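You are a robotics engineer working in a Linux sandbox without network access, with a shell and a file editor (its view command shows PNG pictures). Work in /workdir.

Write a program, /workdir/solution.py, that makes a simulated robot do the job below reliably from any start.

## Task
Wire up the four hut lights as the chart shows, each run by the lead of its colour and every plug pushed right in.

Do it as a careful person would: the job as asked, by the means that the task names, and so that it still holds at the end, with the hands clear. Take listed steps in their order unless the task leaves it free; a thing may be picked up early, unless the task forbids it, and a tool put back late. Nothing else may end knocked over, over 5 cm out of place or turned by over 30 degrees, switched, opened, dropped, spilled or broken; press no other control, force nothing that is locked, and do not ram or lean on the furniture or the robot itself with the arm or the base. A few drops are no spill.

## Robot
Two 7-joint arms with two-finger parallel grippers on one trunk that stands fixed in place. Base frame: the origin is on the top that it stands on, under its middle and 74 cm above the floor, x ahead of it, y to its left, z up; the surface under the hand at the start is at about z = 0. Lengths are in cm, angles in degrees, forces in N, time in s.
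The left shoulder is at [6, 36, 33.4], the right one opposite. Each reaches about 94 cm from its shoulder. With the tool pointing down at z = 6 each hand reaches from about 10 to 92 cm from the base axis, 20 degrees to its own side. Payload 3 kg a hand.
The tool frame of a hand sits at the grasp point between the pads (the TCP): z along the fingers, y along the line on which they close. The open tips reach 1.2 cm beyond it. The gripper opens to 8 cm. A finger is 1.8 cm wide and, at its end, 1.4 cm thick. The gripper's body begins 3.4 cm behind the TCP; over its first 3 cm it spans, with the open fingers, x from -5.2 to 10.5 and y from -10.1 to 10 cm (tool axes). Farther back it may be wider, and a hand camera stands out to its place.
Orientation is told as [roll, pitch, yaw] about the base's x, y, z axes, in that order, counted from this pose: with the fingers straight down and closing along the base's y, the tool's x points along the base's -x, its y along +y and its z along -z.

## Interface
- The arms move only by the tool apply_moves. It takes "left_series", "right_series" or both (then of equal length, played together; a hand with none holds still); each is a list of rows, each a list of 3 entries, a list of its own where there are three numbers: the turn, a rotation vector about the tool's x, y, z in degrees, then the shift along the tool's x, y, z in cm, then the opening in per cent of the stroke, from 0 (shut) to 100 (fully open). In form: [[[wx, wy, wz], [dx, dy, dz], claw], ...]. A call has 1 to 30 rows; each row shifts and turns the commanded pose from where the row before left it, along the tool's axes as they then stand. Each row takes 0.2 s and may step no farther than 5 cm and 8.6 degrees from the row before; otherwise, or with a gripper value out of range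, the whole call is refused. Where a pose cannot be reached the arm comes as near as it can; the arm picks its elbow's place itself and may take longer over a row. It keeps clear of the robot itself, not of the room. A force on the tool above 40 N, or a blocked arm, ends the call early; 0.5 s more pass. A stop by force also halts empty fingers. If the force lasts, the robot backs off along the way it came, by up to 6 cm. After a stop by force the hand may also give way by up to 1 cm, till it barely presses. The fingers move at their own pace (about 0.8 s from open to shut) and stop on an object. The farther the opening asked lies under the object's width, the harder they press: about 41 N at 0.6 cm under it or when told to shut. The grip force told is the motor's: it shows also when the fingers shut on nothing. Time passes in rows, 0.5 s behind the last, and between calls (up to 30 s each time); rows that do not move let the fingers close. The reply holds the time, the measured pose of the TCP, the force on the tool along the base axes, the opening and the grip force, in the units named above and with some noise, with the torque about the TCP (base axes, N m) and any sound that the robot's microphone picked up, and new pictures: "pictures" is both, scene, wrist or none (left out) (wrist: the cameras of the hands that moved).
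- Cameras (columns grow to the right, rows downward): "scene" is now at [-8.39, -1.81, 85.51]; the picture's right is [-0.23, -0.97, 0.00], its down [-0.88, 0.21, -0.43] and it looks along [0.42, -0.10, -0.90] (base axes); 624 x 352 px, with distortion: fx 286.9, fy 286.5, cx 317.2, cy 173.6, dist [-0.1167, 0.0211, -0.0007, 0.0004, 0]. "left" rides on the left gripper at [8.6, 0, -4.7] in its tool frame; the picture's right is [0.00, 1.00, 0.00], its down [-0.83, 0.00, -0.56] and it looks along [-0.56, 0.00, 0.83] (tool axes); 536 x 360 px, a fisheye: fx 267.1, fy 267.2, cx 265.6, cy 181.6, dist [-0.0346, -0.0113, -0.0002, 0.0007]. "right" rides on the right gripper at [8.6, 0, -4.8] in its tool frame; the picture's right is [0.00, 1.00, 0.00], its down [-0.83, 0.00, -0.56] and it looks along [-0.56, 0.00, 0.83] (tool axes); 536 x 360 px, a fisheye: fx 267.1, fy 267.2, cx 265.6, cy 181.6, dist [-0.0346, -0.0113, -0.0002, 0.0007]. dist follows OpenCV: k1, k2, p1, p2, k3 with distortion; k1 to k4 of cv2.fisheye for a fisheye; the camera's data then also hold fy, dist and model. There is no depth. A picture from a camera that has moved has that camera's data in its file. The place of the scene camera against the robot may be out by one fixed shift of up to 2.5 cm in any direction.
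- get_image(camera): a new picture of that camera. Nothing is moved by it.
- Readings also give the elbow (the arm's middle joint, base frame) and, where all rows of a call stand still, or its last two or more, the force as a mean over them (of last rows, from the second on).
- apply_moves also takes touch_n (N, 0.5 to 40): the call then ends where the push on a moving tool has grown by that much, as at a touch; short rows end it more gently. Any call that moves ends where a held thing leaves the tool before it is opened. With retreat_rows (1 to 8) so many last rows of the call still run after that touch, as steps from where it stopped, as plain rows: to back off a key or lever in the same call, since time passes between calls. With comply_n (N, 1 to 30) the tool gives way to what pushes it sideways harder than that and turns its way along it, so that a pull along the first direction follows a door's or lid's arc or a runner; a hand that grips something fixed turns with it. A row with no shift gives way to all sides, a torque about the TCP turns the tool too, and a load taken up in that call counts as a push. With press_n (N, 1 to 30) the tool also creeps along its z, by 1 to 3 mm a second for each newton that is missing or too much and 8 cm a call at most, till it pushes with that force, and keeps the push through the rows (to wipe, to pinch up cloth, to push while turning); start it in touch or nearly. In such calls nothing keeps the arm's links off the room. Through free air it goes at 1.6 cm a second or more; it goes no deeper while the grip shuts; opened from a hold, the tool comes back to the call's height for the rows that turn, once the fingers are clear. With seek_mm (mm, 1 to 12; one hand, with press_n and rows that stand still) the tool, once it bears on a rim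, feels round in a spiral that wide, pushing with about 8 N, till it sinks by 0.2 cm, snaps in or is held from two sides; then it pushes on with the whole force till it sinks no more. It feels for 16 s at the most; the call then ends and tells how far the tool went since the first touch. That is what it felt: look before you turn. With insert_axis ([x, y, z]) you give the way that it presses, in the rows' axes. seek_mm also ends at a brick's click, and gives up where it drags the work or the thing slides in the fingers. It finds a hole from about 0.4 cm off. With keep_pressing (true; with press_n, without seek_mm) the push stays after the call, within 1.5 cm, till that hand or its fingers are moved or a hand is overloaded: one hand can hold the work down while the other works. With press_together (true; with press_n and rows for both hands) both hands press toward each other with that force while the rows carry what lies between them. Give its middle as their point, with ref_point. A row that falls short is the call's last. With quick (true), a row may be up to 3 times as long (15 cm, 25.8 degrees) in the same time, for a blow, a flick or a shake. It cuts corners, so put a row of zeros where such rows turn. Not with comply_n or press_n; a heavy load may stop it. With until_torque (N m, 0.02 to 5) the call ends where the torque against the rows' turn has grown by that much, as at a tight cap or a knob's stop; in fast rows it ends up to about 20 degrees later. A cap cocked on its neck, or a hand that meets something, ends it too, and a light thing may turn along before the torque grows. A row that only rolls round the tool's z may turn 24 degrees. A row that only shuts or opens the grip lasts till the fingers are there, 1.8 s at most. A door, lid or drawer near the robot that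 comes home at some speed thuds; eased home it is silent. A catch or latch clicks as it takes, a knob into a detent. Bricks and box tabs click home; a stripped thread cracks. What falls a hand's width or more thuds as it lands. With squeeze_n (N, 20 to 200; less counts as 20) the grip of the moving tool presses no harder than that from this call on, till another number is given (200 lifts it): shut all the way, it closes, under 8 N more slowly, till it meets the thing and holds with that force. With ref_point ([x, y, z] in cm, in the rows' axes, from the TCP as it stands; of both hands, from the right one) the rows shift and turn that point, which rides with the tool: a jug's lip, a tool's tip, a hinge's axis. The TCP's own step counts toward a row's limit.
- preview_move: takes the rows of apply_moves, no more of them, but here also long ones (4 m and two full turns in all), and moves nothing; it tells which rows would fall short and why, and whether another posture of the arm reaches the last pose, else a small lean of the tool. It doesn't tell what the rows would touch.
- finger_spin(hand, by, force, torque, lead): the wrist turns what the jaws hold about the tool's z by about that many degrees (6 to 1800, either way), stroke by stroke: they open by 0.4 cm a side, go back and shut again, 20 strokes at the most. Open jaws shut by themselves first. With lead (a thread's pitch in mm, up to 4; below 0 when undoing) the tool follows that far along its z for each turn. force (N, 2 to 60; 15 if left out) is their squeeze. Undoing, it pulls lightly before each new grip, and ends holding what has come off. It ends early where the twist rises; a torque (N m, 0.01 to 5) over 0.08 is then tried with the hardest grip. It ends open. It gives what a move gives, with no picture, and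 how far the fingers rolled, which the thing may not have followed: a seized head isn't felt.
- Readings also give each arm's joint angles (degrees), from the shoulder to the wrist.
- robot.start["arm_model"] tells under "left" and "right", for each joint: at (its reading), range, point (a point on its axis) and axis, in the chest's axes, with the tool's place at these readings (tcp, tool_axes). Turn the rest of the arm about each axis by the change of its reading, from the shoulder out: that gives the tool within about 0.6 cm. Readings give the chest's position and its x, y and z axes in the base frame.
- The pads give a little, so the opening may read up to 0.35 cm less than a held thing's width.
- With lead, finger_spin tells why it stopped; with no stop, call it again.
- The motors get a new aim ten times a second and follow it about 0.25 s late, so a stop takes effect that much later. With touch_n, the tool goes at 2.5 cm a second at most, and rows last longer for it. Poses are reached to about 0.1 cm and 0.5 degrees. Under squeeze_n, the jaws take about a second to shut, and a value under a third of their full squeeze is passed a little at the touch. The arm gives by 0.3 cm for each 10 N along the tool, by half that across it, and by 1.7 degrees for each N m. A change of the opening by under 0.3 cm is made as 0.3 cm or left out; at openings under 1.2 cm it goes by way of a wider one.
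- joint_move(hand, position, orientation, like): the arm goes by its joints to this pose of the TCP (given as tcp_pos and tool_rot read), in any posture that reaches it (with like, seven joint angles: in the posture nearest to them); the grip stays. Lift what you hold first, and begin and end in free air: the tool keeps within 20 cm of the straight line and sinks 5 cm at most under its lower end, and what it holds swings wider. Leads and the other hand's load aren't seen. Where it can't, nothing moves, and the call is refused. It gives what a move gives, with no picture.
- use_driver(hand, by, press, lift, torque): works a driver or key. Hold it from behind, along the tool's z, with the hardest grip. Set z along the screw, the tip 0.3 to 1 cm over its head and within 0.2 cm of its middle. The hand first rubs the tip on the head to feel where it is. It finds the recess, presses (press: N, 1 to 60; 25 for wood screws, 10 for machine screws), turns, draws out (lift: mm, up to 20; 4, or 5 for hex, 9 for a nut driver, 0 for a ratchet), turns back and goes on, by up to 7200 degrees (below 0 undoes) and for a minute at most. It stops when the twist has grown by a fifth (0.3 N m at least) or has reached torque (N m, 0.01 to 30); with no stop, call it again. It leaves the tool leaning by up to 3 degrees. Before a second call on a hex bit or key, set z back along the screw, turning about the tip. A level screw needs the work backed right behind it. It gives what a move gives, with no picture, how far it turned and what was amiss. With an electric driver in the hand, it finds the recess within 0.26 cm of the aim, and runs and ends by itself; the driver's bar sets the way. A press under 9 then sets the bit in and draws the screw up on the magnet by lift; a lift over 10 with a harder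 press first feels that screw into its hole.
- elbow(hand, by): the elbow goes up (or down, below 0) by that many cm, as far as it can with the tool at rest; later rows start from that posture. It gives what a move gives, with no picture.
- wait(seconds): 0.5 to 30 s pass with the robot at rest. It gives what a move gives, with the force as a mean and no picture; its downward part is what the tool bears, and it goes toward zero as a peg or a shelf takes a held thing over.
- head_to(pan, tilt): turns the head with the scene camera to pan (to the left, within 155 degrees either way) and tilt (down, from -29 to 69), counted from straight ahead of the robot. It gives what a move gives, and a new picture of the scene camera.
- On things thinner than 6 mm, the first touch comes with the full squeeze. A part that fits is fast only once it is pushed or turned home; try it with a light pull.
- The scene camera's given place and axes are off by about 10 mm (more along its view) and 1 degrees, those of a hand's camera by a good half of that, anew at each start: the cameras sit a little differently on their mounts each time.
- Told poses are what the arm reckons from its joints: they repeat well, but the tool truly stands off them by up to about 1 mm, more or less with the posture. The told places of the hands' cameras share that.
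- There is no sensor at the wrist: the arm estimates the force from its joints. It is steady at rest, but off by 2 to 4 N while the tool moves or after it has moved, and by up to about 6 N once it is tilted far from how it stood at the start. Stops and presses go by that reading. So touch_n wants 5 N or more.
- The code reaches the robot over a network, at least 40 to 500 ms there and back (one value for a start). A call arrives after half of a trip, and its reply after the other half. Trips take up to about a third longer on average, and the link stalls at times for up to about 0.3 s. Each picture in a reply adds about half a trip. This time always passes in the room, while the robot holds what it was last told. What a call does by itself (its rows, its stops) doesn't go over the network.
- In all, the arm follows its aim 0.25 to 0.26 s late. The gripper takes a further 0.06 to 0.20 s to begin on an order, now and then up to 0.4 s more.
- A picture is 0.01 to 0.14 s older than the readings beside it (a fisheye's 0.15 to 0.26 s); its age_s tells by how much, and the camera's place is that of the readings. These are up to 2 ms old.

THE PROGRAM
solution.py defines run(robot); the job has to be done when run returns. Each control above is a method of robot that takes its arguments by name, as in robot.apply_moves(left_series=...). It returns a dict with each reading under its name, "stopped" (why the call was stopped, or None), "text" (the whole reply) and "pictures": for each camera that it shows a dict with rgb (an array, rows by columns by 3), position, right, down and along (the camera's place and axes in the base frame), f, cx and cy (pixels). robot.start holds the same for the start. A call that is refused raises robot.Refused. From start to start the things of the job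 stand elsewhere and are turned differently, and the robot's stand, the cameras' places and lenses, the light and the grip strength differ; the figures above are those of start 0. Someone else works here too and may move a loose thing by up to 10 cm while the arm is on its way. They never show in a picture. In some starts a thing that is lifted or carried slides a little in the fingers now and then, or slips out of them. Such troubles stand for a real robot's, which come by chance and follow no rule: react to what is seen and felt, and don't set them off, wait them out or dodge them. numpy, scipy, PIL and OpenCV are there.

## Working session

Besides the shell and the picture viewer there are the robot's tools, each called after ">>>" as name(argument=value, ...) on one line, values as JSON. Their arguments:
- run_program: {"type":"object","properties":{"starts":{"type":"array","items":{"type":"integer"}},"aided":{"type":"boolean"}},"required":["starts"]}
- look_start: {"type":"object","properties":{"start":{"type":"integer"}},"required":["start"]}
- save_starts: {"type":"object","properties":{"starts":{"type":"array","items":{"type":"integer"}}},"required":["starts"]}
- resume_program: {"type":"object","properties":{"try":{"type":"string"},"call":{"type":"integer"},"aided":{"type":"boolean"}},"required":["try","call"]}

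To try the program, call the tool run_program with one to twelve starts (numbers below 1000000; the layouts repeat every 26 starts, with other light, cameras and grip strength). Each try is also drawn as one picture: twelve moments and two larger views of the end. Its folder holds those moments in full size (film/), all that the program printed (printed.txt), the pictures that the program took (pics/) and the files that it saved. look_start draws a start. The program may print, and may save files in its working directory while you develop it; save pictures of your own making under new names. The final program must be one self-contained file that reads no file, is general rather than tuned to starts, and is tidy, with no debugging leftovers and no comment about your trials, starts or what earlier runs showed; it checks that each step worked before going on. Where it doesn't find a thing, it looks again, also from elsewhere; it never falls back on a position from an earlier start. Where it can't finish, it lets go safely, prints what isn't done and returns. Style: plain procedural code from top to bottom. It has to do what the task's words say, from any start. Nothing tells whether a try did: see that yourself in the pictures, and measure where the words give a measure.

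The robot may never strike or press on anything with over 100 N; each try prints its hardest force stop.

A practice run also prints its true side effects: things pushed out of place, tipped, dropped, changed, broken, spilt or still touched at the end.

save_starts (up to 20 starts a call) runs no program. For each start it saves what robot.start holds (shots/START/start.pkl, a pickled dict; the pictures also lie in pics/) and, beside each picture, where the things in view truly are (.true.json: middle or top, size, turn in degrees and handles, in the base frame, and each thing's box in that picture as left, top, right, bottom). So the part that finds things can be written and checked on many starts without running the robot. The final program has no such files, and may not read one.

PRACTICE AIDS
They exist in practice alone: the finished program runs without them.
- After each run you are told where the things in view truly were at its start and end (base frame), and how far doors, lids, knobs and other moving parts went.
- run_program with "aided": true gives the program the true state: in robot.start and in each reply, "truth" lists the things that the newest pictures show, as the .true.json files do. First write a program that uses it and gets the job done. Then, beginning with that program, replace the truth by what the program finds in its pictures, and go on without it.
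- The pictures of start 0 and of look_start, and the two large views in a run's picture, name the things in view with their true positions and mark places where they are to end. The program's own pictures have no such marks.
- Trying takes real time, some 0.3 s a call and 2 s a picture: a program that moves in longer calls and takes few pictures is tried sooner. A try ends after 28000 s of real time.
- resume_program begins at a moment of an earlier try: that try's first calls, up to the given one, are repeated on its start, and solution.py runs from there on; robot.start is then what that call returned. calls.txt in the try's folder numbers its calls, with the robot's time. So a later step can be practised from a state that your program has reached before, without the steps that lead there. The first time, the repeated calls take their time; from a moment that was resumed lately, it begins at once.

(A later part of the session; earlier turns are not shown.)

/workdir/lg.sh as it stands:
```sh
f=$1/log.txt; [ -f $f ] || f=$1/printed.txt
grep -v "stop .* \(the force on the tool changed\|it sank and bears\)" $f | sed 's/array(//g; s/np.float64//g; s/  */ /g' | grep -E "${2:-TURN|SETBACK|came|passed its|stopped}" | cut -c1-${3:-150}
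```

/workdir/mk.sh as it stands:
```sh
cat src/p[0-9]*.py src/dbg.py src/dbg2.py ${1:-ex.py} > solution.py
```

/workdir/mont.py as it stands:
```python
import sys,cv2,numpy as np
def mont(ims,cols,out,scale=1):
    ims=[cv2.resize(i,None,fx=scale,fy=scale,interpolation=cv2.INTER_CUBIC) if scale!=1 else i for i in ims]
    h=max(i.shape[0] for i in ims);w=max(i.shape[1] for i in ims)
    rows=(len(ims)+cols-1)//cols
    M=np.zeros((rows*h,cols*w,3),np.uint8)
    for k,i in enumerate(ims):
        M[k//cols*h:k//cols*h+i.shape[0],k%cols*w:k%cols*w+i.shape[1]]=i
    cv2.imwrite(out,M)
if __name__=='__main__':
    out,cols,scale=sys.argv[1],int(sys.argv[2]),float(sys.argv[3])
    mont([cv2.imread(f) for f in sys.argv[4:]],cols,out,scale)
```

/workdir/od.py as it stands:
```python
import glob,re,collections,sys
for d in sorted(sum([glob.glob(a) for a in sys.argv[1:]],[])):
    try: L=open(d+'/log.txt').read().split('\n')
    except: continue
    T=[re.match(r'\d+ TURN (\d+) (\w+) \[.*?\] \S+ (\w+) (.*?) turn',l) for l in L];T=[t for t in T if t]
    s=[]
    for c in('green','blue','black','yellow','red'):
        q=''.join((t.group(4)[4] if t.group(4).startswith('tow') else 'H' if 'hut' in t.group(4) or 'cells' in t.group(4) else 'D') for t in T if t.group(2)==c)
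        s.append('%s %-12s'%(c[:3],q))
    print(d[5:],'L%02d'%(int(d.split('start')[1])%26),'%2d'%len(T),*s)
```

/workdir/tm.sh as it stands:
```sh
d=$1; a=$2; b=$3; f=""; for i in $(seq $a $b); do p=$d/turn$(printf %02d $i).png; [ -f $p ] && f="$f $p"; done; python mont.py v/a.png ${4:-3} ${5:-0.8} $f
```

>>> run_program(starts=[90036,90021,90014])

```text
start 90036: the program ran to its end; ended at 2276 s after 1382 calls; force stops 0; side effects: none; picture: runs/045_start90036/film.png
truly, at the start (base frame, cm): black lead middle [36.4, -9.9, 0.3]; black plug middle [36.5, 16.7, 0.7], turned -1.0 degrees; black plug middle [36.5, -36.6, 0.7], turned -179.0 degrees; yellow lead middle [30.7, -19.1, 0.3]; yellow plug middle [34.7, 7.3, 0.7], turned -20.0 degrees; yellow plug middle [26.7, -45.4, 0.7], turned -156.0 degrees; blue lead middle [30.3, -2.9, 0.4]; blue plug middle [29.9, 22.9, 0.7], turned 161.0 degrees; blue plug middle [33.1, -29.0, 0.7], turned 15.0 degrees; red lead middle [28.9, -0.9, 0.3]; red plug middle [34.7, 24.9, 0.7], turned -11.0 degrees; red plug middle [20.0, -25.7, 0.7], turned 126.0 degrees; green lead middle [23.3, -12.6, 0.3]; green plug middle [21.4, 14.0, 0.7], turned -1.0 degrees; green plug middle [25.5, -39.1, 0.7], turned -170.0 degrees; wiring chart middle [60.6, -22.9, 13.3], turned -86.0 degrees
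truly, at the end (base frame, cm): black lead middle [24.2, -1.5, 1.2]; black plug middle [38.1, 2.0, 2.6], turned 90.0 degrees; black plug middle [38.1, -5.5, 2.6], turned 93.0 degrees; yellow lead middle [25.5, -1.0, 1.6]; yellow plug middle [38.1, -9.5, 2.6], turned 90.0 degrees; yellow plug middle [38.1, 11.0, 2.6], turned -90.0 degrees; blue lead middle [26.0, -28.1, 1.3]; blue plug middle [38.1, -13.5, 2.6], turned 88.0 degrees; blue plug middle [38.1, -43.5, 2.6], turned 94.0 degrees; red lead middle [28.1, 0.6, 2.0]; red plug middle [38.1, 20.0, 2.6], turned 121.0 degrees; red plug middle [38.1, -17.5, 2.6], turned 92.0 degrees; green lead middle [24.4, -26.8, 0.8]; green plug middle [38.1, -21.5, 2.6], turned 91.0 degrees; green plug middle [38.1, -33.5, 2.6], turned 80.0 degrees
All ten plugs are pushed right in.

start 90021: the program ran to its end; ended at 3054 s after 1518 calls; force stops 0; side effects: none; picture: runs/045_start90021/film.png
truly, at the start (base frame, cm): black lead middle [23.7, -12.3, 0.3]; black plug middle [23.2, 14.3, 0.7], turned 0.0 degrees; black plug middle [24.3, -38.9, 0.7], turned -178.0 degrees; yellow lead middle [30.1, -19.9, 0.3]; yellow plug middle [30.1, 6.6, 0.7], turned -1.0 degrees; yellow plug middle [30.0, -46.4, 0.7], turned -179.0 degrees; blue lead middle [30.1, -2.5, 0.3]; blue plug middle [28.5, 24.0, 0.7], turned -176.0 degrees; blue plug middle [31.4, -29.1, 0.7], turned -1.0 degrees; red lead middle [19.3, 6.3, 0.3]; red plug middle [19.3, 32.9, 0.7], turned -8.0 degrees; red plug middle [19.3, -20.3, 0.7], turned -10.0 degrees; green lead middle [18.2, -17.7, 0.3]; green plug middle [17.5, 8.9, 0.7], turned -4.0 degrees; green plug middle [19.0, -44.3, 0.7], turned -172.0 degrees; wiring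 chart middle [54.2, -6.9, 13.3], turned -87.0 degrees
truly, at the end (base frame, cm): black lead middle [19.5, 4.4, 0.8]; black plug middle [33.1, 7.0, 2.6], turned 90.0 degrees; black plug middle [33.1, -0.5, 2.6], turned 89.0 degrees; yellow lead middle [22.1, 2.5, 1.5]; yellow plug middle [33.1, 16.0, 2.6], turned 90.0 degrees; yellow plug middle [33.1, -4.5, 2.6], turned 90.0 degrees; blue lead middle [21.2, -23.6, 0.9]; blue plug middle [33.1, -8.5, 2.5], turned 94.0 degrees; blue plug middle [33.1, -38.5, 2.6], turned 90.0 degrees; red lead middle [25.5, 5.7, 2.4]; red plug middle [33.1, -12.5, 2.6], turned 90.0 degrees; red plug middle [33.1, 25.0, 2.6], turned 90.0 degrees; green lead middle [23.2, -24.4, 1.7]; green plug middle [33.1, -28.5, 2.6], turned 90.0 degrees; green plug middle [33.1, -16.5, 2.6], turned -90.0 degrees
All ten plugs are pushed right in.

start 90014: the program ran to its end; ended at 1835 s after 1080 calls; force stops 0; side effects: none; picture: runs/045_start90014/film.png
truly, at the start (base frame, cm): black lead middle [26.0, -22.2, 0.3]; black plug middle [26.5, 4.4, 0.7], turned -2.0 degrees; black plug middle [25.7, -48.9, 0.7], turned 180.0 degrees; yellow lead middle [33.2, -19.6, 0.3]; yellow plug middle [32.0, 6.7, 0.7], turned 16.0 degrees; yellow plug middle [35.7, -45.8, 0.7], turned -163.0 degrees; blue lead middle [35.8, -0.4, 0.3]; blue plug middle [35.5, 26.2, 0.7], turned -8.0 degrees; blue plug middle [37.6, -26.9, 0.7], turned -34.0 degrees; red lead middle [30.9, -9.7, 0.4]; red plug middle [24.7, 16.1, 0.7], turned -166.0 degrees; red plug middle [36.6, -35.5, 0.7], turned 7.0 degrees; green lead middle [32.1, -7.5, 0.3]; green plug middle [33.1, 19.1, 0.7], turned -5.0 degrees; green plug middle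 [31.8, -34.1, 0.7], turned -169.0 degrees; wiring chart middle [59.6, -21.2, 13.3], turned -90.0 degrees
truly, at the end (base frame, cm): black lead middle [24.6, -0.6, 0.9]; black plug middle [38.1, 2.0, 2.6], turned 91.0 degrees; black plug middle [38.1, -5.5, 2.6], turned 89.0 degrees; yellow lead middle [24.7, 1.2, 1.0]; yellow plug middle [38.1, 11.0, 2.6], turned 90.0 degrees; yellow plug middle [38.1, -9.5, 2.6], turned 90.0 degrees; blue lead middle [26.1, -28.1, 1.0]; blue plug middle [38.1, -13.5, 2.6], turned 91.0 degrees; blue plug middle [38.1, -43.5, 2.6], turned -82.0 degrees; red lead middle [27.8, 1.3, 1.5]; red plug middle [38.1, 20.0, 2.6], turned 90.0 degrees; red plug middle [38.1, -17.5, 2.6], turned 90.0 degrees; green lead middle [24.4, -26.5, 0.8]; green plug middle [38.1, -21.5, 2.6], turned 92.0 degrees; green plug middle [38.1, -33.5, 2.5], turned 74.0 degrees
All ten plugs are pushed right in.
```

```bash
cd /workdir && python od.py 'runs/045_*'; for r in runs/045_*; do echo $r; sh lg.sh $r "DRAW|draw|SETBACK|JSTOP" 130; done; sh tm.sh runs/045_start90021 5 22 3 0.55
```

```text
045_start90014 L02 28 gre ppHpHD       blu pHcppDH      bla pDpDH        yel pDpDH        red pDpHD       
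045_start90021 L09 41 gre cpcccppDppDH blu ppppHcHD     bla pDpDH        yel pDpDpH       red ccppDpDHpH  
045_start90036 L24 38 gre ppHppHD      blu pHcppHD      bla pcDpDH       yel ppHcppDcpDH  red pppDpHD     
runs/045_start90014
478 DRAW OUT green hut
483 before draw left [ 37.07 -33.52 3.52] 1.22
487 after draw [ 33.14 -33.54 2.15] 1.22 [-0.7 1. -0.3] False
711 DRAW OUT blue hut
716 before draw left [ 37.05 -43.3 3.46] 1.22
721 after draw [ 33.08 -43.26 2.09] 1.22 [-0.3 0.2 -0.8] False
1036 DRAW OUT IN
1044 before draw left [37.35 -5.49 3.44] 1.25
1048 after draw [33.29 -5.47 2.12] 1.25 [-1.4 -1.1 0.4] False
1260 DRAW OUT 1
1266 before draw left [37.45 -9.49 3.55] 1.22
1270 after draw [33.35 -9.41 2.1 ] 1.19 [ 0.1 -0.6 -0.5] False
1501 DRAW OUT 3
1506 before draw left [ 37.37 -17.5 3.49] 1.22
1510 after draw [ 33.37 -17.48 2.11] 1.22 [-0.1 1. -0.2] False
runs/045_start90021
404 SETBACK the fingers did not get it
573 SETBACK the right arm found no way
611 SETBACK it no longer lies there
751 SETBACK the right arm found no way
886 DRAW OUT 4
902 before draw right [ 32. -16.42 3.47] 1.22
906 after draw [ 27.98 -16.42 2.11] 1.22 [ 0.5 -0.6 0.7] False
1167 SETBACK the right arm found no way
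1413 DRAW OUT blue hut
1420 before draw left [ 32.14 -38.41 3.57] 1.22
1424 after draw [ 28.92 -38.36 3.53] 1.22 [-4.8 1.1 1.6] False
1734 DRAW OUT IN
1740 before draw left [32.28 -0.42 3.51] 1.22
1745 after draw [28.28 -0.43 2.06] 1.22 [-2.3 -1. 0. ] False
2005 DRAW OUT 1
2014 before draw left [32.26 -4.44 3.53] 1.22
2018 after draw [28.32 -4.49 2.06] 1.22 [-0.9 0.7 0.6] False
2493 DRAW OUT 3
2499 before draw left [ 32.28 -12.42 3.53] 1.22
2503 after draw [ 28.34 -12.45 2.1 ] 1.22 [-1.7 -0.5 0.5] False
2693 SETBACK it did not go in
2778 SETBACK the right arm found no way
runs/045_start90036
176 SETBACK the fingers did not get it
451 DRAW OUT green hut
457 before draw left [ 37.09 -33.42 3.51] 1.18
461 after draw [ 33.11 -33.43 2.04] 1.18 [-1.7 -1.6 0.7] False
724 DRAW OUT blue hut
729 before draw left [ 37.17 -43.25 3.49] 1.24
733 after draw [ 33.25 -43.3 2.12] 1.24 [-1.5 -0.3 0.5] False
1139 DRAW OUT IN
1145 before draw left [37.4 -5.45 3.53] 1.22
1149 after draw [33.36 -5.49 2.19] 1.22 [-0.7 -1.5 0.6] False
1307 SETBACK the right arm found no way
1415 DRAW OUT yellow hut
1420 before draw left [37.15 11.12 3.61] 1.22
1424 after draw [33.21 11.07 2.19] 1.22 [ 0.1 -0.9 0. ] False
1960 DRAW OUT 3
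1966 before draw left [ 37.39 -17.44 3.49] 1.22
1970 after draw [ 33.32 -17.36 2.12] 1.22 [ 0.4 -0.1 0.4] False
```

View /workdir/v/a.png

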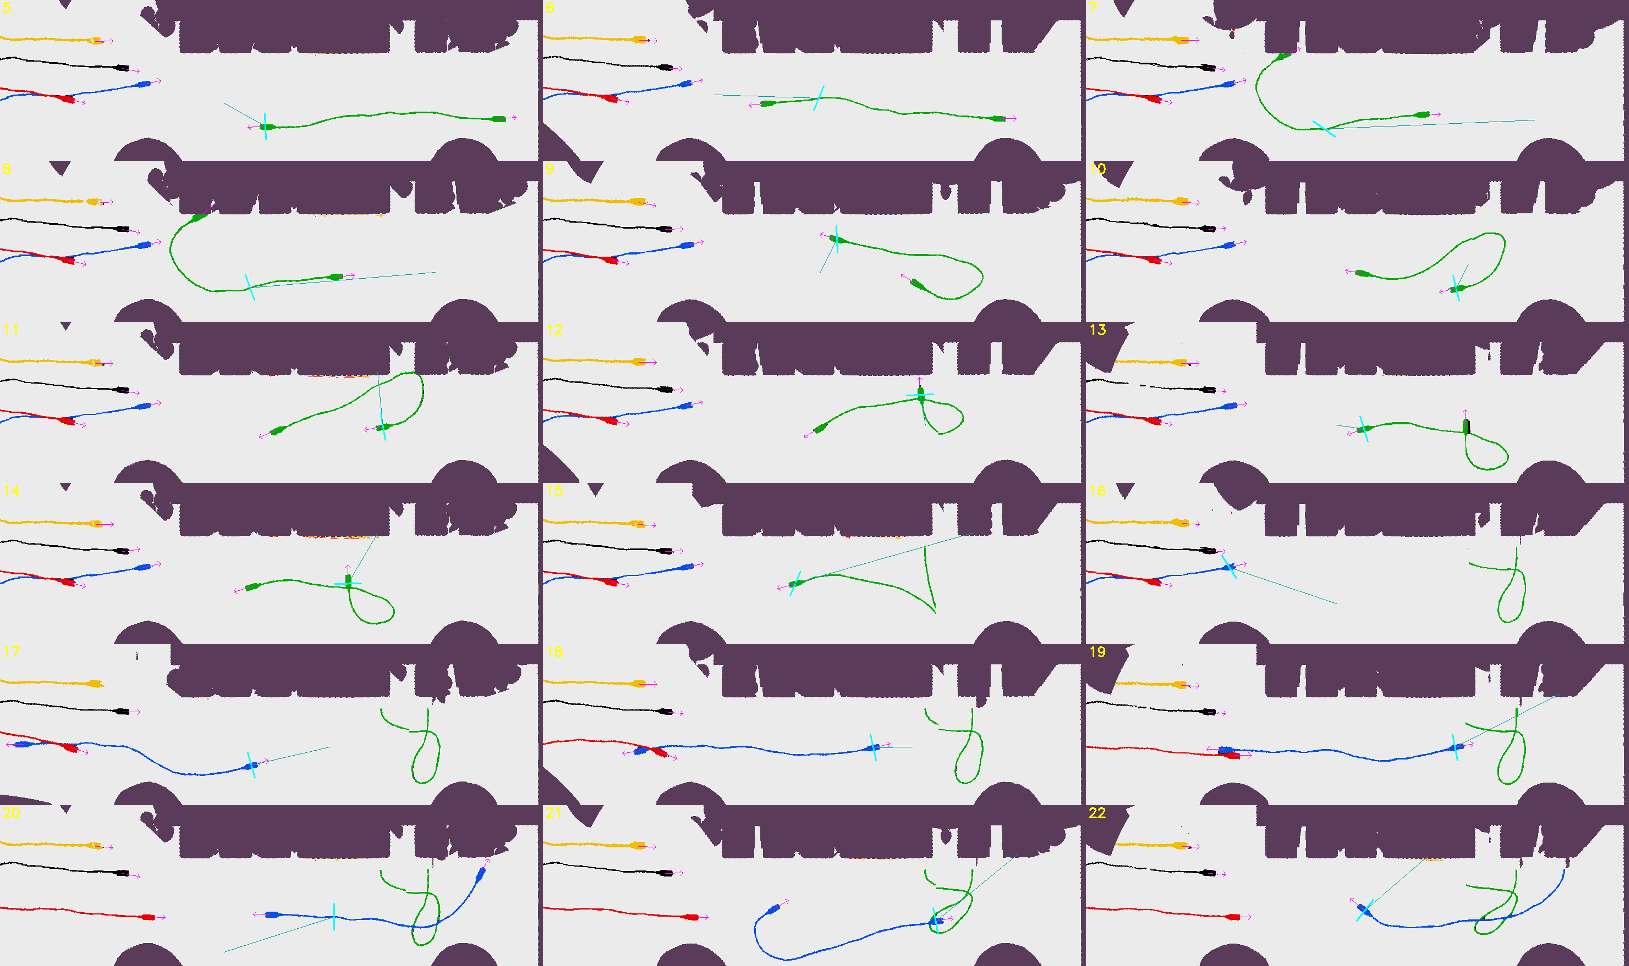

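```bash
cd /workdir && cp -r src src_046 && sh mk.sh && python -c "import solution" && grep -c FORCED solution.py
```

```text
0
```

>>> run_program(starts=[90041,90043,90046,90047,90051,90052,90055,90056,90058,90059,90062,90063])

```text
start 90041: the program ran to its end; ended at 1468 s after 898 calls; force stops 0; side effects: none; picture: runs/046_start90041/film.png
truly, at the start (base frame, cm): black lead middle [29.5, -13.7, 0.7]; black plug middle [26.2, 12.5, 0.7], turned -174.0 degrees; black plug middle [28.4, -39.9, 0.7], turned -7.0 degrees; yellow lead middle [30.5, -18.1, 0.3]; yellow plug middle [32.2, 7.6, 0.7], turned 8.0 degrees; yellow plug middle [25.7, -43.7, 0.7], turned -178.0 degrees; blue lead middle [37.3, -14.8, 0.3]; blue plug middle [37.2, 11.8, 0.7], turned -18.0 degrees; blue plug middle [37.3, -41.4, 0.7], turned -47.0 degrees; red lead middle [25.1, 2.2, 0.3]; red plug middle [25.3, 28.9, 0.7], turned -10.0 degrees; red plug middle [25.0, -24.4, 0.7], turned -10.0 degrees; green lead middle [29.7, -10.2, 0.3]; green plug middle [28.6, 16.4, 0.7], turned 1.0 degrees; green plug middle [30.1, -36.8, 0.7], turned 179.0 degrees; wiring chart middle [59.1, -5.9, 13.3], turned -88.0 degrees
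truly, at the end (base frame, cm): black lead middle [24.6, -0.9, 0.9]; black plug middle [38.1, 2.0, 2.6], turned 89.0 degrees; black plug middle [38.1, -5.5, 2.6], turned 91.0 degrees; yellow lead middle [24.8, 1.1, 1.0]; yellow plug middle [38.1, 11.0, 2.6], turned 89.0 degrees; yellow plug middle [38.1, -9.5, 2.6], turned 93.0 degrees; blue lead middle [35.1, -24.3, 2.5]; blue plug middle [38.1, -43.5, 2.6], turned -90.0 degrees; blue plug middle [38.1, -13.5, 2.6], turned -89.0 degrees; red lead middle [28.1, 0.9, 1.5]; red plug middle [38.1, 20.0, 2.6], turned -90.0 degrees; red plug middle [38.1, -17.5, 2.5], turned -93.0 degrees; green lead middle [24.5, -25.4, 0.8]; green plug middle [38.1, -21.4, 2.5], turned 115.0 degrees; green plug middle [38.1, -33.5, 2.6], turned 87.0 degrees
All ten plugs are pushed right in.

start 90043: the program ran to its end; ended at 1218 s after 749 calls; force stops 0; side effects: none; picture: runs/046_start90043/film.png
truly, at the start (base frame, cm): black lead middle [28.1, -16.3, 0.3]; black plug middle [26.8, 10.3, 0.7], turned 2.0 degrees; black plug middle [29.5, -42.8, 0.7], turned -176.0 degrees; yellow lead middle [34.6, -9.9, 0.3]; yellow plug middle [35.1, 16.7, 0.7], turned -18.0 degrees; yellow plug middle [34.0, -36.6, 0.7], turned -126.0 degrees; blue lead middle [30.7, -3.8, 0.3]; blue plug middle [30.3, 22.9, 0.7], turned -17.0 degrees; blue plug middle [31.0, -30.4, 0.7], turned -46.0 degrees; red lead middle [20.5, -4.7, 0.3]; red plug middle [15.8, 21.5, 0.7], turned 1.0 degrees; red plug middle [25.1, -31.0, 0.7], turned 1.0 degrees; green lead middle [21.0, -23.9, 0.3]; green plug middle [17.1, 2.4, 0.7], turned 3.0 degrees; green plug middle [25.0, -50.2, 0.7], turned -165.0 degrees; wiring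 chart middle [59.9, -19.0, 13.3], turned -92.0 degrees
truly, at the end (base frame, cm): black lead middle [24.6, -1.3, 0.8]; black plug middle [38.1, 2.0, 2.6], turned 98.0 degrees; black plug middle [38.1, -5.5, 2.6], turned -93.0 degrees; yellow lead middle [25.0, -0.6, 1.0]; yellow plug middle [38.1, 11.0, 2.6], turned 88.0 degrees; yellow plug middle [38.1, -9.5, 2.6], turned 95.0 degrees; blue lead middle [26.2, -28.8, 1.0]; blue plug middle [38.1, -13.5, 2.6], turned -89.0 degrees; blue plug middle [38.1, -43.5, 2.5], turned -85.0 degrees; red lead middle [28.0, 1.2, 1.3]; red plug middle [38.1, 20.0, 2.6], turned 171.0 degrees; red plug middle [38.1, -17.5, 2.6], turned 99.0 degrees; green lead middle [24.4, -28.1, 0.9]; green plug middle [38.1, -21.5, 2.6], turned 89.0 degrees; green plug middle [38.1, -33.5, 2.6], turned 90.0 degrees
All ten plugs are pushed right in.

start 90046: the program ran to its end; ended at 1274 s after 724 calls; force stops 0; side effects: none; picture: runs/046_start90046/film.png
truly, at the start (base frame, cm): black lead middle [36.5, -6.1, 0.3]; black plug middle [36.7, 20.3, 0.7], turned 1.0 degrees; black plug middle [35.4, -32.0, 0.7], turned -165.0 degrees; yellow lead middle [36.2, -20.6, 0.3]; yellow plug middle [33.6, 5.7, 0.7], turned 180.0 degrees; yellow plug middle [38.7, -47.1, 0.7], turned 2.0 degrees; blue lead middle [30.0, -2.1, 0.3]; blue plug middle [28.9, 24.5, 0.7], turned -16.0 degrees; blue plug middle [31.0, -28.7, 0.7], turned -45.0 degrees; red lead middle [24.0, -1.9, 0.3]; red plug middle [24.6, 24.7, 0.7], turned -9.0 degrees; red plug middle [23.5, -28.5, 0.7], turned -11.0 degrees; green lead middle [17.4, -3.6, 0.3]; green plug middle [16.3, 23.0, 0.7], turned -3.0 degrees; green plug middle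 [18.7, -30.2, 0.7], turned -171.0 degrees; wiring chart middle [60.8, -12.0, 13.3], turned -88.0 degrees
truly, at the end (base frame, cm): black lead middle [25.0, 6.0, 0.8]; black plug middle [38.1, 7.0, 2.6], turned 89.0 degrees; black plug middle [38.1, -0.5, 2.6], turned -88.0 degrees; yellow lead middle [25.1, 7.1, 0.8]; yellow plug middle [38.1, 16.0, 2.6], turned -82.0 degrees; yellow plug middle [38.1, -4.5, 2.6], turned -91.0 degrees; blue lead middle [26.1, -23.1, 1.0]; blue plug middle [38.1, -8.5, 2.6], turned 94.0 degrees; blue plug middle [38.1, -38.5, 2.5], turned -52.0 degrees; red lead middle [28.0, 6.4, 1.3]; red plug middle [38.1, 25.0, 2.6], turned 111.0 degrees; red plug middle [38.1, -12.5, 2.6], turned -76.0 degrees; green lead middle [24.4, -22.1, 0.8]; green plug middle [38.1, -16.5, 2.6], turned 90.0 degrees; green plug middle [38.1, -28.5, 2.6], turned 89.0 degrees
All ten plugs are pushed right in.

start 90047: the program ran to its end; ended at 2117 s after 1061 calls; force stops 2, the hardest at 40 N; side effects: none; picture: runs/046_start90047/film.png
truly, at the start (base frame, cm): black lead middle [23.7, -12.3, 0.3]; black plug middle [23.2, 14.3, 0.7], turned 0.0 degrees; black plug middle [24.3, -39.0, 0.7], turned -178.0 degrees; yellow lead middle [30.0, -19.9, 0.3]; yellow plug middle [30.1, 6.6, 0.7], turned -1.0 degrees; yellow plug middle [30.0, -46.4, 0.7], turned -179.0 degrees; blue lead middle [30.1, -2.6, 0.3]; blue plug middle [28.5, 24.0, 0.7], turned -176.0 degrees; blue plug middle [31.4, -29.1, 0.7], turned -1.0 degrees; red lead middle [19.3, 6.3, 0.3]; red plug middle [19.3, 32.9, 0.7], turned -8.0 degrees; red plug middle [19.3, -20.3, 0.7], turned -10.0 degrees; green lead middle [18.2, -17.7, 0.3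]; green plug middle [17.5, 8.9, 0.7], turned -4.0 degrees; green plug middle [18.9, -44.3, 0.7], turned -172.0 degrees; wiring chart middle [54.2, -6.9, 13.3], turned -87.0 degrees
truly, at the end (base frame, cm): black lead middle [19.6, 4.4, 0.8]; black plug middle [33.1, 7.0, 2.6], turned 87.0 degrees; black plug middle [33.1, -0.5, 2.6], turned -82.0 degrees; yellow lead middle [19.9, 6.2, 1.0]; yellow plug middle [33.1, 16.0, 2.6], turned -89.0 degrees; yellow plug middle [33.1, -4.5, 2.6], turned -82.0 degrees; blue lead middle [21.1, -23.1, 0.9]; blue plug middle [33.1, -8.5, 2.6], turned 90.0 degrees; blue plug middle [33.1, -38.5, 2.6], turned 85.0 degrees; red lead middle [23.1, 5.9, 1.5]; red plug middle [33.1, 25.0, 2.6], turned -90.0 degrees; red plug middle [33.1, -12.5, 2.6], turned -93.0 degrees; green lead middle [24.4, -16.1, 1.0]; green plug middle [33.1, -16.5, 2.6], turned 90.0 degrees; green plug middle [33.1, -28.5, 2.6], turned 90.0 degrees
All ten plugs are pushed right in.

start 90051: the program ran to its end; ended at 1600 s after 828 calls; force stops 0; side effects: none; picture: runs/046_start90051/film.png
truly, at the start (base frame, cm): black lead middle [28.2, -24.5, 0.3]; black plug middle [26.8, 2.1, 0.7], turned 14.0 degrees; black plug middle [29.5, -51.1, 0.7], turned -176.0 degrees; yellow lead middle [36.0, -23.1, 0.3]; yellow plug middle [38.3, 3.3, 0.7], turned -16.0 degrees; yellow plug middle [36.3, -49.8, 0.7], turned -175.0 degrees; blue lead middle [33.4, -12.3, 0.3]; blue plug middle [35.9, 14.2, 0.7], turned -167.0 degrees; blue plug middle [30.8, -38.8, 0.7], turned -25.0 degrees; red lead middle [26.7, -13.3, 0.3]; red plug middle [29.9, 13.1, 0.7], turned -12.0 degrees; red plug middle [24.9, -39.9, 0.7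], turned -1.0 degrees; green lead middle [20.6, -29.4, 0.3]; green plug middle [16.9, -3.0, 0.7], turned 2.0 degrees; green plug middle [24.5, -55.7, 0.7], turned -165.0 degrees; wiring chart middle [58.3, -12.7, 13.3], turned -93.0 degrees
truly, at the end (base frame, cm): black lead middle [24.9, -5.3, 0.9]; black plug middle [38.1, -3.0, 2.6], turned 92.0 degrees; black plug middle [38.1, -10.5, 2.6], turned 90.0 degrees; yellow lead middle [24.8, -4.3, 1.1]; yellow plug middle [38.1, 6.0, 2.6], turned -90.0 degrees; yellow plug middle [38.1, -14.5, 2.6], turned -92.0 degrees; blue lead middle [26.1, -32.9, 1.2]; blue plug middle [38.1, -18.5, 2.6], turned 89.0 degrees; blue plug middle [38.1, -48.5, 2.6], turned 89.0 degrees; red lead middle [28.0, -3.9, 1.4]; red plug middle [38.1, 15.0, 2.5], turned -123.0 degrees; red plug middle [38.1, -22.5, 2.6], turned 69.0 degrees; green lead middle [24.7, -34.9, 0.9]; green plug middle [38.1, -26.5, 2.6], turned 102.0 degrees; green plug middle [38.1, -38.5, 2.6], turned -88.0 degrees
All ten plugs are pushed right in.

start 90052: the program ran to its end; ended at 1691 s after 978 calls; force stops 0; side effects: none; picture: runs/046_start90052/film.png
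truly, at the start (base frame, cm): black lead middle [28.7, -21.1, 0.3]; black plug middle [22.6, 4.1, 0.7], turned 32.0 degrees; black plug middle [29.1, -47.6, 0.7], turned -179.0 degrees; yellow lead middle [34.1, -26.8, 0.3]; yellow plug middle [33.3, -0.2, 0.7], turned -44.0 degrees; yellow plug middle [34.7, -53.4, 0.7], turned -47.0 degrees; blue lead middle [31.0, -4.8, 0.4]; blue plug middle [26.4, 21.2, 0.7], turned 3.0 degrees; blue plug middle [35.8, -31.0, 0.7], turned -177.0 degrees; red lead middle [28.4, -6.3, 0.3]; red plug middle [32.2, 20.0, 0.7], turned -13.0 degrees; red plug middle [24.7, -32.6, 0.7], turned -14.0 degrees; green lead middle [19.4, -16.1, 0.3]; green plug middle [21.9, 10.3, 0.7], turned -174.0 degrees; green plug middle [17.2, -42.7, 0.7], turned -170.0 degrees; wiring chart middle [62.2, -15.7, 13.3], turned -90.0 degrees
truly, at the end (base frame, cm): black lead middle [33.4, -5.4, 1.1]; black plug middle [38.1, -10.5, 2.6], turned -90.0 degrees; black plug middle [38.1, -3.0, 2.6], turned -90.0 degrees; yellow lead middle [24.9, -3.7, 0.8]; yellow plug middle [38.1, 6.0, 2.6], turned 90.0 degrees; yellow plug middle [38.1, -14.5, 2.5], turned 67.0 degrees; blue lead middle [32.9, -28.2, 2.2]; blue plug middle [38.1, -18.5, 2.6], turned -90.0 degrees; blue plug middle [38.1, -48.5, 2.6], turned 90.0 degrees; red lead middle [28.2, -3.4, 1.3]; red plug middle [38.1, 15.0, 2.6], turned -90.0 degrees; red plug middle [38.1, -22.5, 2.6], turned -106.0 degrees; green lead middle [24.3, -32.1, 0.9]; green plug middle [38.1, -26.5, 2.6], turned 91.0 degrees; green plug middle [38.1, -38.5, 2.6], turned -82.0 degrees
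All ten plugs are pushed right in.

start 90055: the program ran to its end; ended at 2298 s after 1193 calls; force stops 1, the hardest at 40 N; side effects: none; picture: runs/046_start90055/film.png
truly, at the start (base frame, cm): black lead middle [28.6, -22.7, 0.3]; black plug middle [28.5, 3.9, 0.7], turned 0.0 degrees; black plug middle [29.0, -49.4, 0.7], turned -179.0 degrees; yellow lead middle [35.0, -16.9, 0.3]; yellow plug middle [32.2, 9.4, 0.7], turned -169.0 degrees; yellow plug middle [37.1, -43.4, 0.7], turned 6.0 degrees; blue lead middle [31.2, -4.3, 0.3]; blue plug middle [33.9, 22.0, 0.7], turned 177.0 degrees; blue plug middle [30.1, -30.5, 0.7], turned 3.0 degrees; red lead middle [32.7, -0.1, 0.4]; red plug middle [28.7, 25.9, 0.7], turned 11.0 degrees; red plug middle [36.4, -26.1, 0.7], turned -180.0 degrees; green lead middle [31.2, -7.7, 0.4]; green plug middle [29.1, 18.3, 0.7], turned 171.0 degrees; green plug middle [35.1, -33.5, 0.7], turned -173.0 degrees; wiring chart middle [60.4, -7.2, 13.3], turned -87.0 degrees
truly, at the end (base frame, cm): black lead middle [24.6, -0.8, 0.9]; black plug middle [38.1, 2.0, 2.7], turned 63.0 degrees; black plug middle [38.1, -5.5, 2.6], turned -90.0 degrees; yellow lead middle [25.1, 1.1, 1.0]; yellow plug middle [38.1, 11.0, 2.6], turned -91.0 degrees; yellow plug middle [38.1, -9.5, 2.6], turned -90.0 degrees; blue lead middle [26.4, -28.4, 0.9]; blue plug middle [38.1, -13.5, 2.6], turned 90.0 degrees; blue plug middle [38.1, -43.5, 2.6], turned -90.0 degrees; red lead middle [27.9, 1.6, 1.3]; red plug middle [38.1, 20.0, 2.5], turned 101.0 degrees; red plug middle [38.1, -17.5, 2.6], turned 96.0 degrees; green lead middle [26.9, -28.7, 2.0]; green plug middle [38.1, -21.5, 2.6], turned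 -90.0 degrees; green plug middle [38.1, -33.5, 2.6], turned -89.0 degrees
All ten plugs are pushed right in.

start 90056: the program ran to its end; ended at 1683 s after 921 calls; force stops 1, the hardest at 40 N; side effects: none; picture: runs/046_start90056/film.png
truly, at the start (base frame, cm): black lead middle [34.5, -24.7, 0.3]; black plug middle [35.8, 1.8, 0.7], turned 4.0 degrees; black plug middle [33.5, -51.3, 0.7], turned 178.0 degrees; yellow lead middle [30.3, -17.2, 0.4]; yellow plug middle [32.4, 9.2, 0.7], turned -4.0 degrees; yellow plug middle [28.8, -43.6, 0.7], turned -180.0 degrees; blue lead middle [30.8, -11.0, 0.4]; blue plug middle [31.4, 15.6, 0.7], turned 173.0 degrees; blue plug middle [29.8, -37.5, 0.7], turned -3.0 degrees; red lead middle [31.8, 2.0, 0.3]; red plug middle [28.9, 28.4, 0.7], turned -163.0 degrees; red plug middle [35.8, -24.4, 0.7], turned 39.0 degrees; green lead middle [20.5, -24.5, 0.3]; green plug middle [19.7, 2.2, 0.7], turned -4.0 degrees; green plug middle [21.5, -51.1, 0.7], turned -172.0 degrees; wiring chart middle [60.9, -20.2, 13.3], turned -96.0 degrees
truly, at the end (base frame, cm): black lead middle [30.2, 7.5, 1.3]; black plug middle [38.1, 2.0, 2.6], turned 90.0 degrees; black plug middle [38.1, -5.5, 2.6], turned 89.0 degrees; yellow lead middle [24.9, 0.9, 0.9]; yellow plug middle [38.1, 11.0, 2.6], turned 92.0 degrees; yellow plug middle [38.1, -9.5, 2.6], turned -90.0 degrees; blue lead middle [30.0, -24.0, 2.0]; blue plug middle [38.1, -13.5, 2.6], turned 90.0 degrees; blue plug middle [38.1, -43.5, 2.6], turned -87.0 degrees; red lead middle [28.0, 1.3, 1.3]; red plug middle [38.1, 20.0, 2.6], turned -89.0 degrees; red plug middle [38.1, -17.5, 2.6], turned 103.0 degrees; green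 lead middle [24.6, -27.1, 1.0]; green plug middle [38.1, -21.5, 2.6], turned -91.0 degrees; green plug middle [38.1, -33.5, 2.6], turned 91.0 degrees
All ten plugs are pushed right in.

start 90058: the program ran to its end; ended at 1545 s after 873 calls; force stops 1, the hardest at 40 N; side effects: none; picture: runs/046_start90058/film.png
truly, at the start (base frame, cm): black lead middle [25.5, -19.4, 0.3]; black plug middle [26.0, 7.2, 0.7], turned -6.0 degrees; black plug middle [24.9, -46.1, 0.7], turned -177.0 degrees; yellow lead middle [34.3, -18.5, 0.4]; yellow plug middle [28.0, 7.2, 0.7], turned 16.0 degrees; yellow plug middle [37.4, -44.8, 0.7], turned -175.0 degrees; blue lead middle [32.7, -14.1, 0.3]; blue plug middle [37.2, 12.0, 0.7], turned -6.0 degrees; blue plug middle [29.7, -40.4, 0.7], turned 179.0 degrees; red lead middle [30.1, -6.2, 0.3]; red plug middle [35.7, 19.8, 0.7], turned -32.0 degrees; red plug middle [21.1, -30.8, 0.7], turned 1.0 degrees; green lead middle [20.0, -22.8, 0.3]; green plug middle [21.0, 3.8, 0.7], turned -7.0 degrees; green plug middle [19.1, -49.4, 0.7], turned -178.0 degrees; wiring chart middle [62.8, -7.4, 13.3], turned -91.0 degrees
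truly, at the end (base frame, cm): black lead middle [24.6, -0.7, 0.8]; black plug middle [38.1, 2.0, 2.6], turned 90.0 degrees; black plug middle [38.1, -5.5, 2.6], turned -89.0 degrees; yellow lead middle [34.2, 4.0, 2.3]; yellow plug middle [38.1, -9.5, 2.6], turned 91.0 degrees; yellow plug middle [38.1, 11.0, 2.6], turned 90.0 degrees; blue lead middle [26.4, -27.7, 1.2]; blue plug middle [38.1, -13.5, 2.6], turned 90.0 degrees; blue plug middle [38.1, -43.5, 2.6], turned 91.0 degrees; red lead middle [28.7, 2.5, 1.3]; red plug middle [38.1, 20.0, 2.6], turned 89.0 degrees; red plug middle [38.1, -17.5, 2.6], turned 90.0 degrees; green lead middle [24.3, -27.5, 0.9]; green plug middle [38.1, -21.5, 2.6], turned 90.0 degrees; green plug middle [38.1, -33.5, 2.6], turned 88.0 degrees
All ten plugs are pushed right in.

start 90059: the program ran to its end; ended at 2464 s after 1154 calls; force stops 0; side effects: none; picture: runs/046_start90059/film.png
truly, at the start (base frame, cm): black lead middle [27.2, -30.8, 0.3]; black plug middle [28.1, -4.2, 0.7], turned -3.0 degrees; black plug middle [26.4, -57.4, 0.7], turned 179.0 degrees; yellow lead middle [36.1, -21.6, 0.3]; yellow plug middle [35.4, 5.1, 0.7], turned -21.0 degrees; yellow plug middle [36.8, -48.2, 0.7], turned -148.0 degrees; blue lead middle [32.3, -12.9, 0.3]; blue plug middle [28.5, 13.5, 0.7], turned -139.0 degrees; blue plug middle [34.6, -39.4, 0.7], turned -17.0 degrees; red lead middle [21.7, -21.3, 0.3]; red plug middle [25.1, 5.1, 0.7], turned -177.0 degrees; red plug middle [18.3, -47.7, 0.7], turned 23.0 degrees; green lead middle [19.3, -31.5, 0.3]; green plug middle [20.0, -4.9, 0.7], turned -8.0 degrees; green plug middle [18.9, -58.1, 0.7], turned -175.0 degrees; wiring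 chart middle [60.5, -10.1, 13.3], turned -89.0 degrees
truly, at the end (base frame, cm): black lead middle [25.0, -5.6, 0.8]; black plug middle [38.1, -3.0, 2.6], turned 92.0 degrees; black plug middle [38.1, -10.5, 2.6], turned 89.0 degrees; yellow lead middle [24.9, -3.2, 0.9]; yellow plug middle [38.1, 6.0, 2.6], turned 88.0 degrees; yellow plug middle [38.1, -14.5, 2.6], turned -81.0 degrees; blue lead middle [30.0, -34.1, 1.0]; blue plug middle [38.1, -48.5, 2.6], turned -89.0 degrees; blue plug middle [38.1, -18.5, 2.6], turned -90.0 degrees; red lead middle [28.0, -3.5, 1.3]; red plug middle [38.1, 15.0, 2.6], turned 92.0 degrees; red plug middle [38.1, -22.5, 2.5], turned -61.0 degrees; green lead middle [24.3, -32.6, 0.8]; green plug middle [38.1, -26.5, 2.6], turned 92.0 degrees; green plug middle [38.1, -38.5, 2.6], turned 79.0 degrees
All ten plugs are pushed right in.

start 90062: the program ran to its end; ended at 1484 s after 747 calls; force stops 0; side effects: none; picture: runs/046_start90062/film.png
truly, at the start (base frame, cm): black lead middle [36.4, -9.9, 0.3]; black plug middle [36.5, 16.7, 0.7], turned -1.0 degrees; black plug middle [36.5, -36.6, 0.7], turned -179.0 degrees; yellow lead middle [30.7, -19.1, 0.3]; yellow plug middle [34.7, 7.3, 0.7], turned -20.0 degrees; yellow plug middle [26.7, -45.4, 0.7], turned -156.0 degrees; blue lead middle [30.3, -2.9, 0.4]; blue plug middle [29.9, 22.9, 0.7], turned 161.0 degrees; blue plug middle [33.1, -29.0, 0.7], turned 15.0 degrees; red lead middle [28.9, -0.9, 0.3]; red plug middle [34.7, 24.9, 0.7], turned -11.0 degrees; red plug middle [20.0, -25.7, 0.7], turned 126.0 degrees; green lead middle [23.3, -12.6, 0.3]; green plug middle [21.4, 14.0, 0.7], turned -1.0 degrees; green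 plug middle [25.5, -39.1, 0.7], turned -170.0 degrees; wiring chart middle [60.6, -22.9, 13.3], turned -86.0 degrees
truly, at the end (base frame, cm): black lead middle [24.4, -0.8, 1.0]; black plug middle [38.1, 2.0, 2.6], turned -90.0 degrees; black plug middle [38.1, -5.5, 2.6], turned -89.0 degrees; yellow lead middle [24.9, 2.2, 1.1]; yellow plug middle [38.1, 11.0, 2.6], turned -89.0 degrees; yellow plug middle [38.1, -9.5, 2.6], turned 90.0 degrees; blue lead middle [26.2, -27.8, 1.0]; blue plug middle [38.1, -13.5, 2.6], turned 87.0 degrees; blue plug middle [38.1, -43.5, 2.6], turned -85.0 degrees; red lead middle [28.4, 0.5, 1.7]; red plug middle [38.1, 20.0, 2.6], turned -91.0 degrees; red plug middle [38.1, -17.5, 2.7], turned -85.0 degrees; green lead middle [24.3, -27.4, 0.9]; green plug middle [38.1, -21.5, 2.7], turned 83.0 degrees; green plug middle [38.1, -33.5, 2.6], turned -119.0 degrees
All ten plugs are pushed right in.

start 90063: the program ran to its end; ended at 1824 s after 1026 calls; force stops 0; side effects: none; picture: runs/046_start90063/film.png
truly, at the start (base frame, cm): black lead middle [21.3, -12.9, 0.3]; black plug middle [21.2, 13.7, 0.7], turned 0.0 degrees; black plug middle [21.6, -39.5, 0.7], turned -179.0 degrees; yellow lead middle [27.7, -10.8, 0.3]; yellow plug middle [27.3, 15.6, 0.7], turned 173.0 degrees; yellow plug middle [28.0, -37.3, 0.7], turned 1.0 degrees; blue lead middle [28.9, 1.3, 0.3]; blue plug middle [31.8, 27.4, 0.7], turned -2.0 degrees; blue plug middle [24.4, -24.4, 0.7], turned -179.0 degrees; red lead middle [28.6, 2.6, 0.4]; red plug middle [23.3, 27.6, 0.7], turned -177.0 degrees; red plug middle [30.8, -21.7, 0.7], turned -23.0 degrees; green lead middle [15.6, -5.1, 0.3]; green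 plug middle [14.3, 21.5, 0.7], turned -3.0 degrees; green plug middle [17.0, -31.7, 0.7], turned -171.0 degrees; wiring chart middle [55.2, -3.4, 13.3], turned -88.0 degrees
truly, at the end (base frame, cm): black lead middle [25.9, 5.7, 0.8]; black plug middle [33.1, -0.5, 2.6], turned -92.0 degrees; black plug middle [33.1, 7.0, 2.6], turned 89.0 degrees; yellow lead middle [22.1, 3.1, 2.6]; yellow plug middle [33.1, 16.0, 2.6], turned 90.0 degrees; yellow plug middle [33.1, -4.5, 2.6], turned -114.0 degrees; blue lead middle [21.0, -23.8, 1.2]; blue plug middle [33.1, -8.5, 2.7], turned 87.0 degrees; blue plug middle [33.1, -38.5, 2.6], turned 89.0 degrees; red lead middle [27.1, 6.3, 2.0]; red plug middle [33.1, 25.0, 2.6], turned 89.0 degrees; red plug middle [33.1, -12.5, 2.6], turned 90.0 degrees; green lead middle [19.3, -22.5, 0.8]; green plug middle [33.1, -16.5, 2.5], turned 96.0 degrees; green plug middle [33.1, -28.5, 2.6], turned 94.0 degrees
All ten plugs are pushed right in.
```

```bash
cd /workdir && python od.py 'runs/046_*'; for r in runs/046_*; do echo $r; sh lg.sh $r "DRAW|JSTOP|False|40 N|above|stopped|blocked" 330; done; cat runs/046_*/log.txt | grep SETBACK | cut -d' ' -f3- | sort | uniq -c | sort -rn; ls runs/046_*/jstop*
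```

```text
046_start90041 L03 22 gre ppppHDD      blu pDpH         bla pDH          yel pDH          red pDpDH       
046_start90043 L05 18 gre cHpD         blu pHD          bla pDH          yel cDHpH        red pDH         
046_start90046 L08 17 gre cpHD         blu pHD          bla pDH          yel ppDH         red pDH         
046_start90047 L09 28 gre cpccppHD     blu ppppHD       bla pDH          yel pDppHH       red cpDcH       
046_start90051 L13 20 gre pDpH         blu cppcpHD      bla pDH          yel cDH          red pDH         
046_start90052 L14 25 gre ppHD         blu pppppHDD     bla ppHpD        yel pDH          red pcpDH       
046_start90055 L17 29 gre ppppppDppcccHD blu cpHD         bla pDH          yel ppDpH        red pDH         
046_start90056 L18 22 gre cHD          blu ppHcD        bla pDHHpH       yel ppDcH        red pDH         
046_start90058 L20 21 gre cHD          blu cpppHD       bla pDH          yel pcppHD       red cDH         
046_start90059 L21 32 gre ppHppHD      blu ppppppppppDH bla pppppDH      yel pDH          red pDH         
046_start90062 L24 17 gre pHD          blu pHD          bla cDH          yel pDH          red pcpDH       
046_start90063 L25 27 gre ppHD         blu ppppHD       bla pDH          yel pDppH        red pDDppDpHH   
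runs/046_start90041
runs/046_start90043
runs/046_start90046
runs/046_start90047
410 stop left stopped in row 1 (left hand): the force on the tool passed its limit at 40 N (the readings are from after the stop); the commanded pose is now the mea
637 SETBACK the left arm was stopped on its way
637 JSTOP left stopped (left hand): the force on the tool passed its limit at 40 N (the readings are from after the stop); the commanded pose is now the me tcp [21.91, -29.35, 10.46] rot [-0.5, -29.8, -166.3] F [1.2, 0.8, 3.2] M [-0.21, -0.31, 0.08] gap 0.13 q [50.2, 43.8, 23.9, 94.7, 17.2, 50.2, -109.7] room [ 0.78 9.04 6.41 13
runs/046_start90051
runs/046_start90052
958 pressed 2 False
runs/046_start90055
1586 stop right stopped in row 4 (right hand): the force on the tool passed its limit at 40 N (the readings are from after the stop); the commanded pose is now the me
1626 DRAW OUT 4
1651 after draw [ 33.08 -21.67 2.03] 1.21 [-0.1 -0.8 2.5] False
1654 pressed 4 False
runs/046_start90056
1306 stop right stopped in row 10 (right hand): the force on the tool passed its limit at 40 N (the readings are from after the stop); the commanded pose is now the m
runs/046_start90058
122 stop left stopped in row 9 (left hand): the force on the tool passed its limit at 40 N (the readings are from after the stop); the commanded pose is now the mea
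runs/046_start90059
runs/046_start90062
runs/046_start90063
     11 the right arm found no way
      5 the left arm found no way
      5 it did not go in
      4 the fingers did not get it
      1 the left arm was stopped on its way
      1 the fingers met something on their way down
      1 it no longer lies there
      1 it does not lie as it did
      1 it did not come up
runs/046_start90047/jstop_637_left.png
runs/046_start90047/jstop_637_scene.png
```

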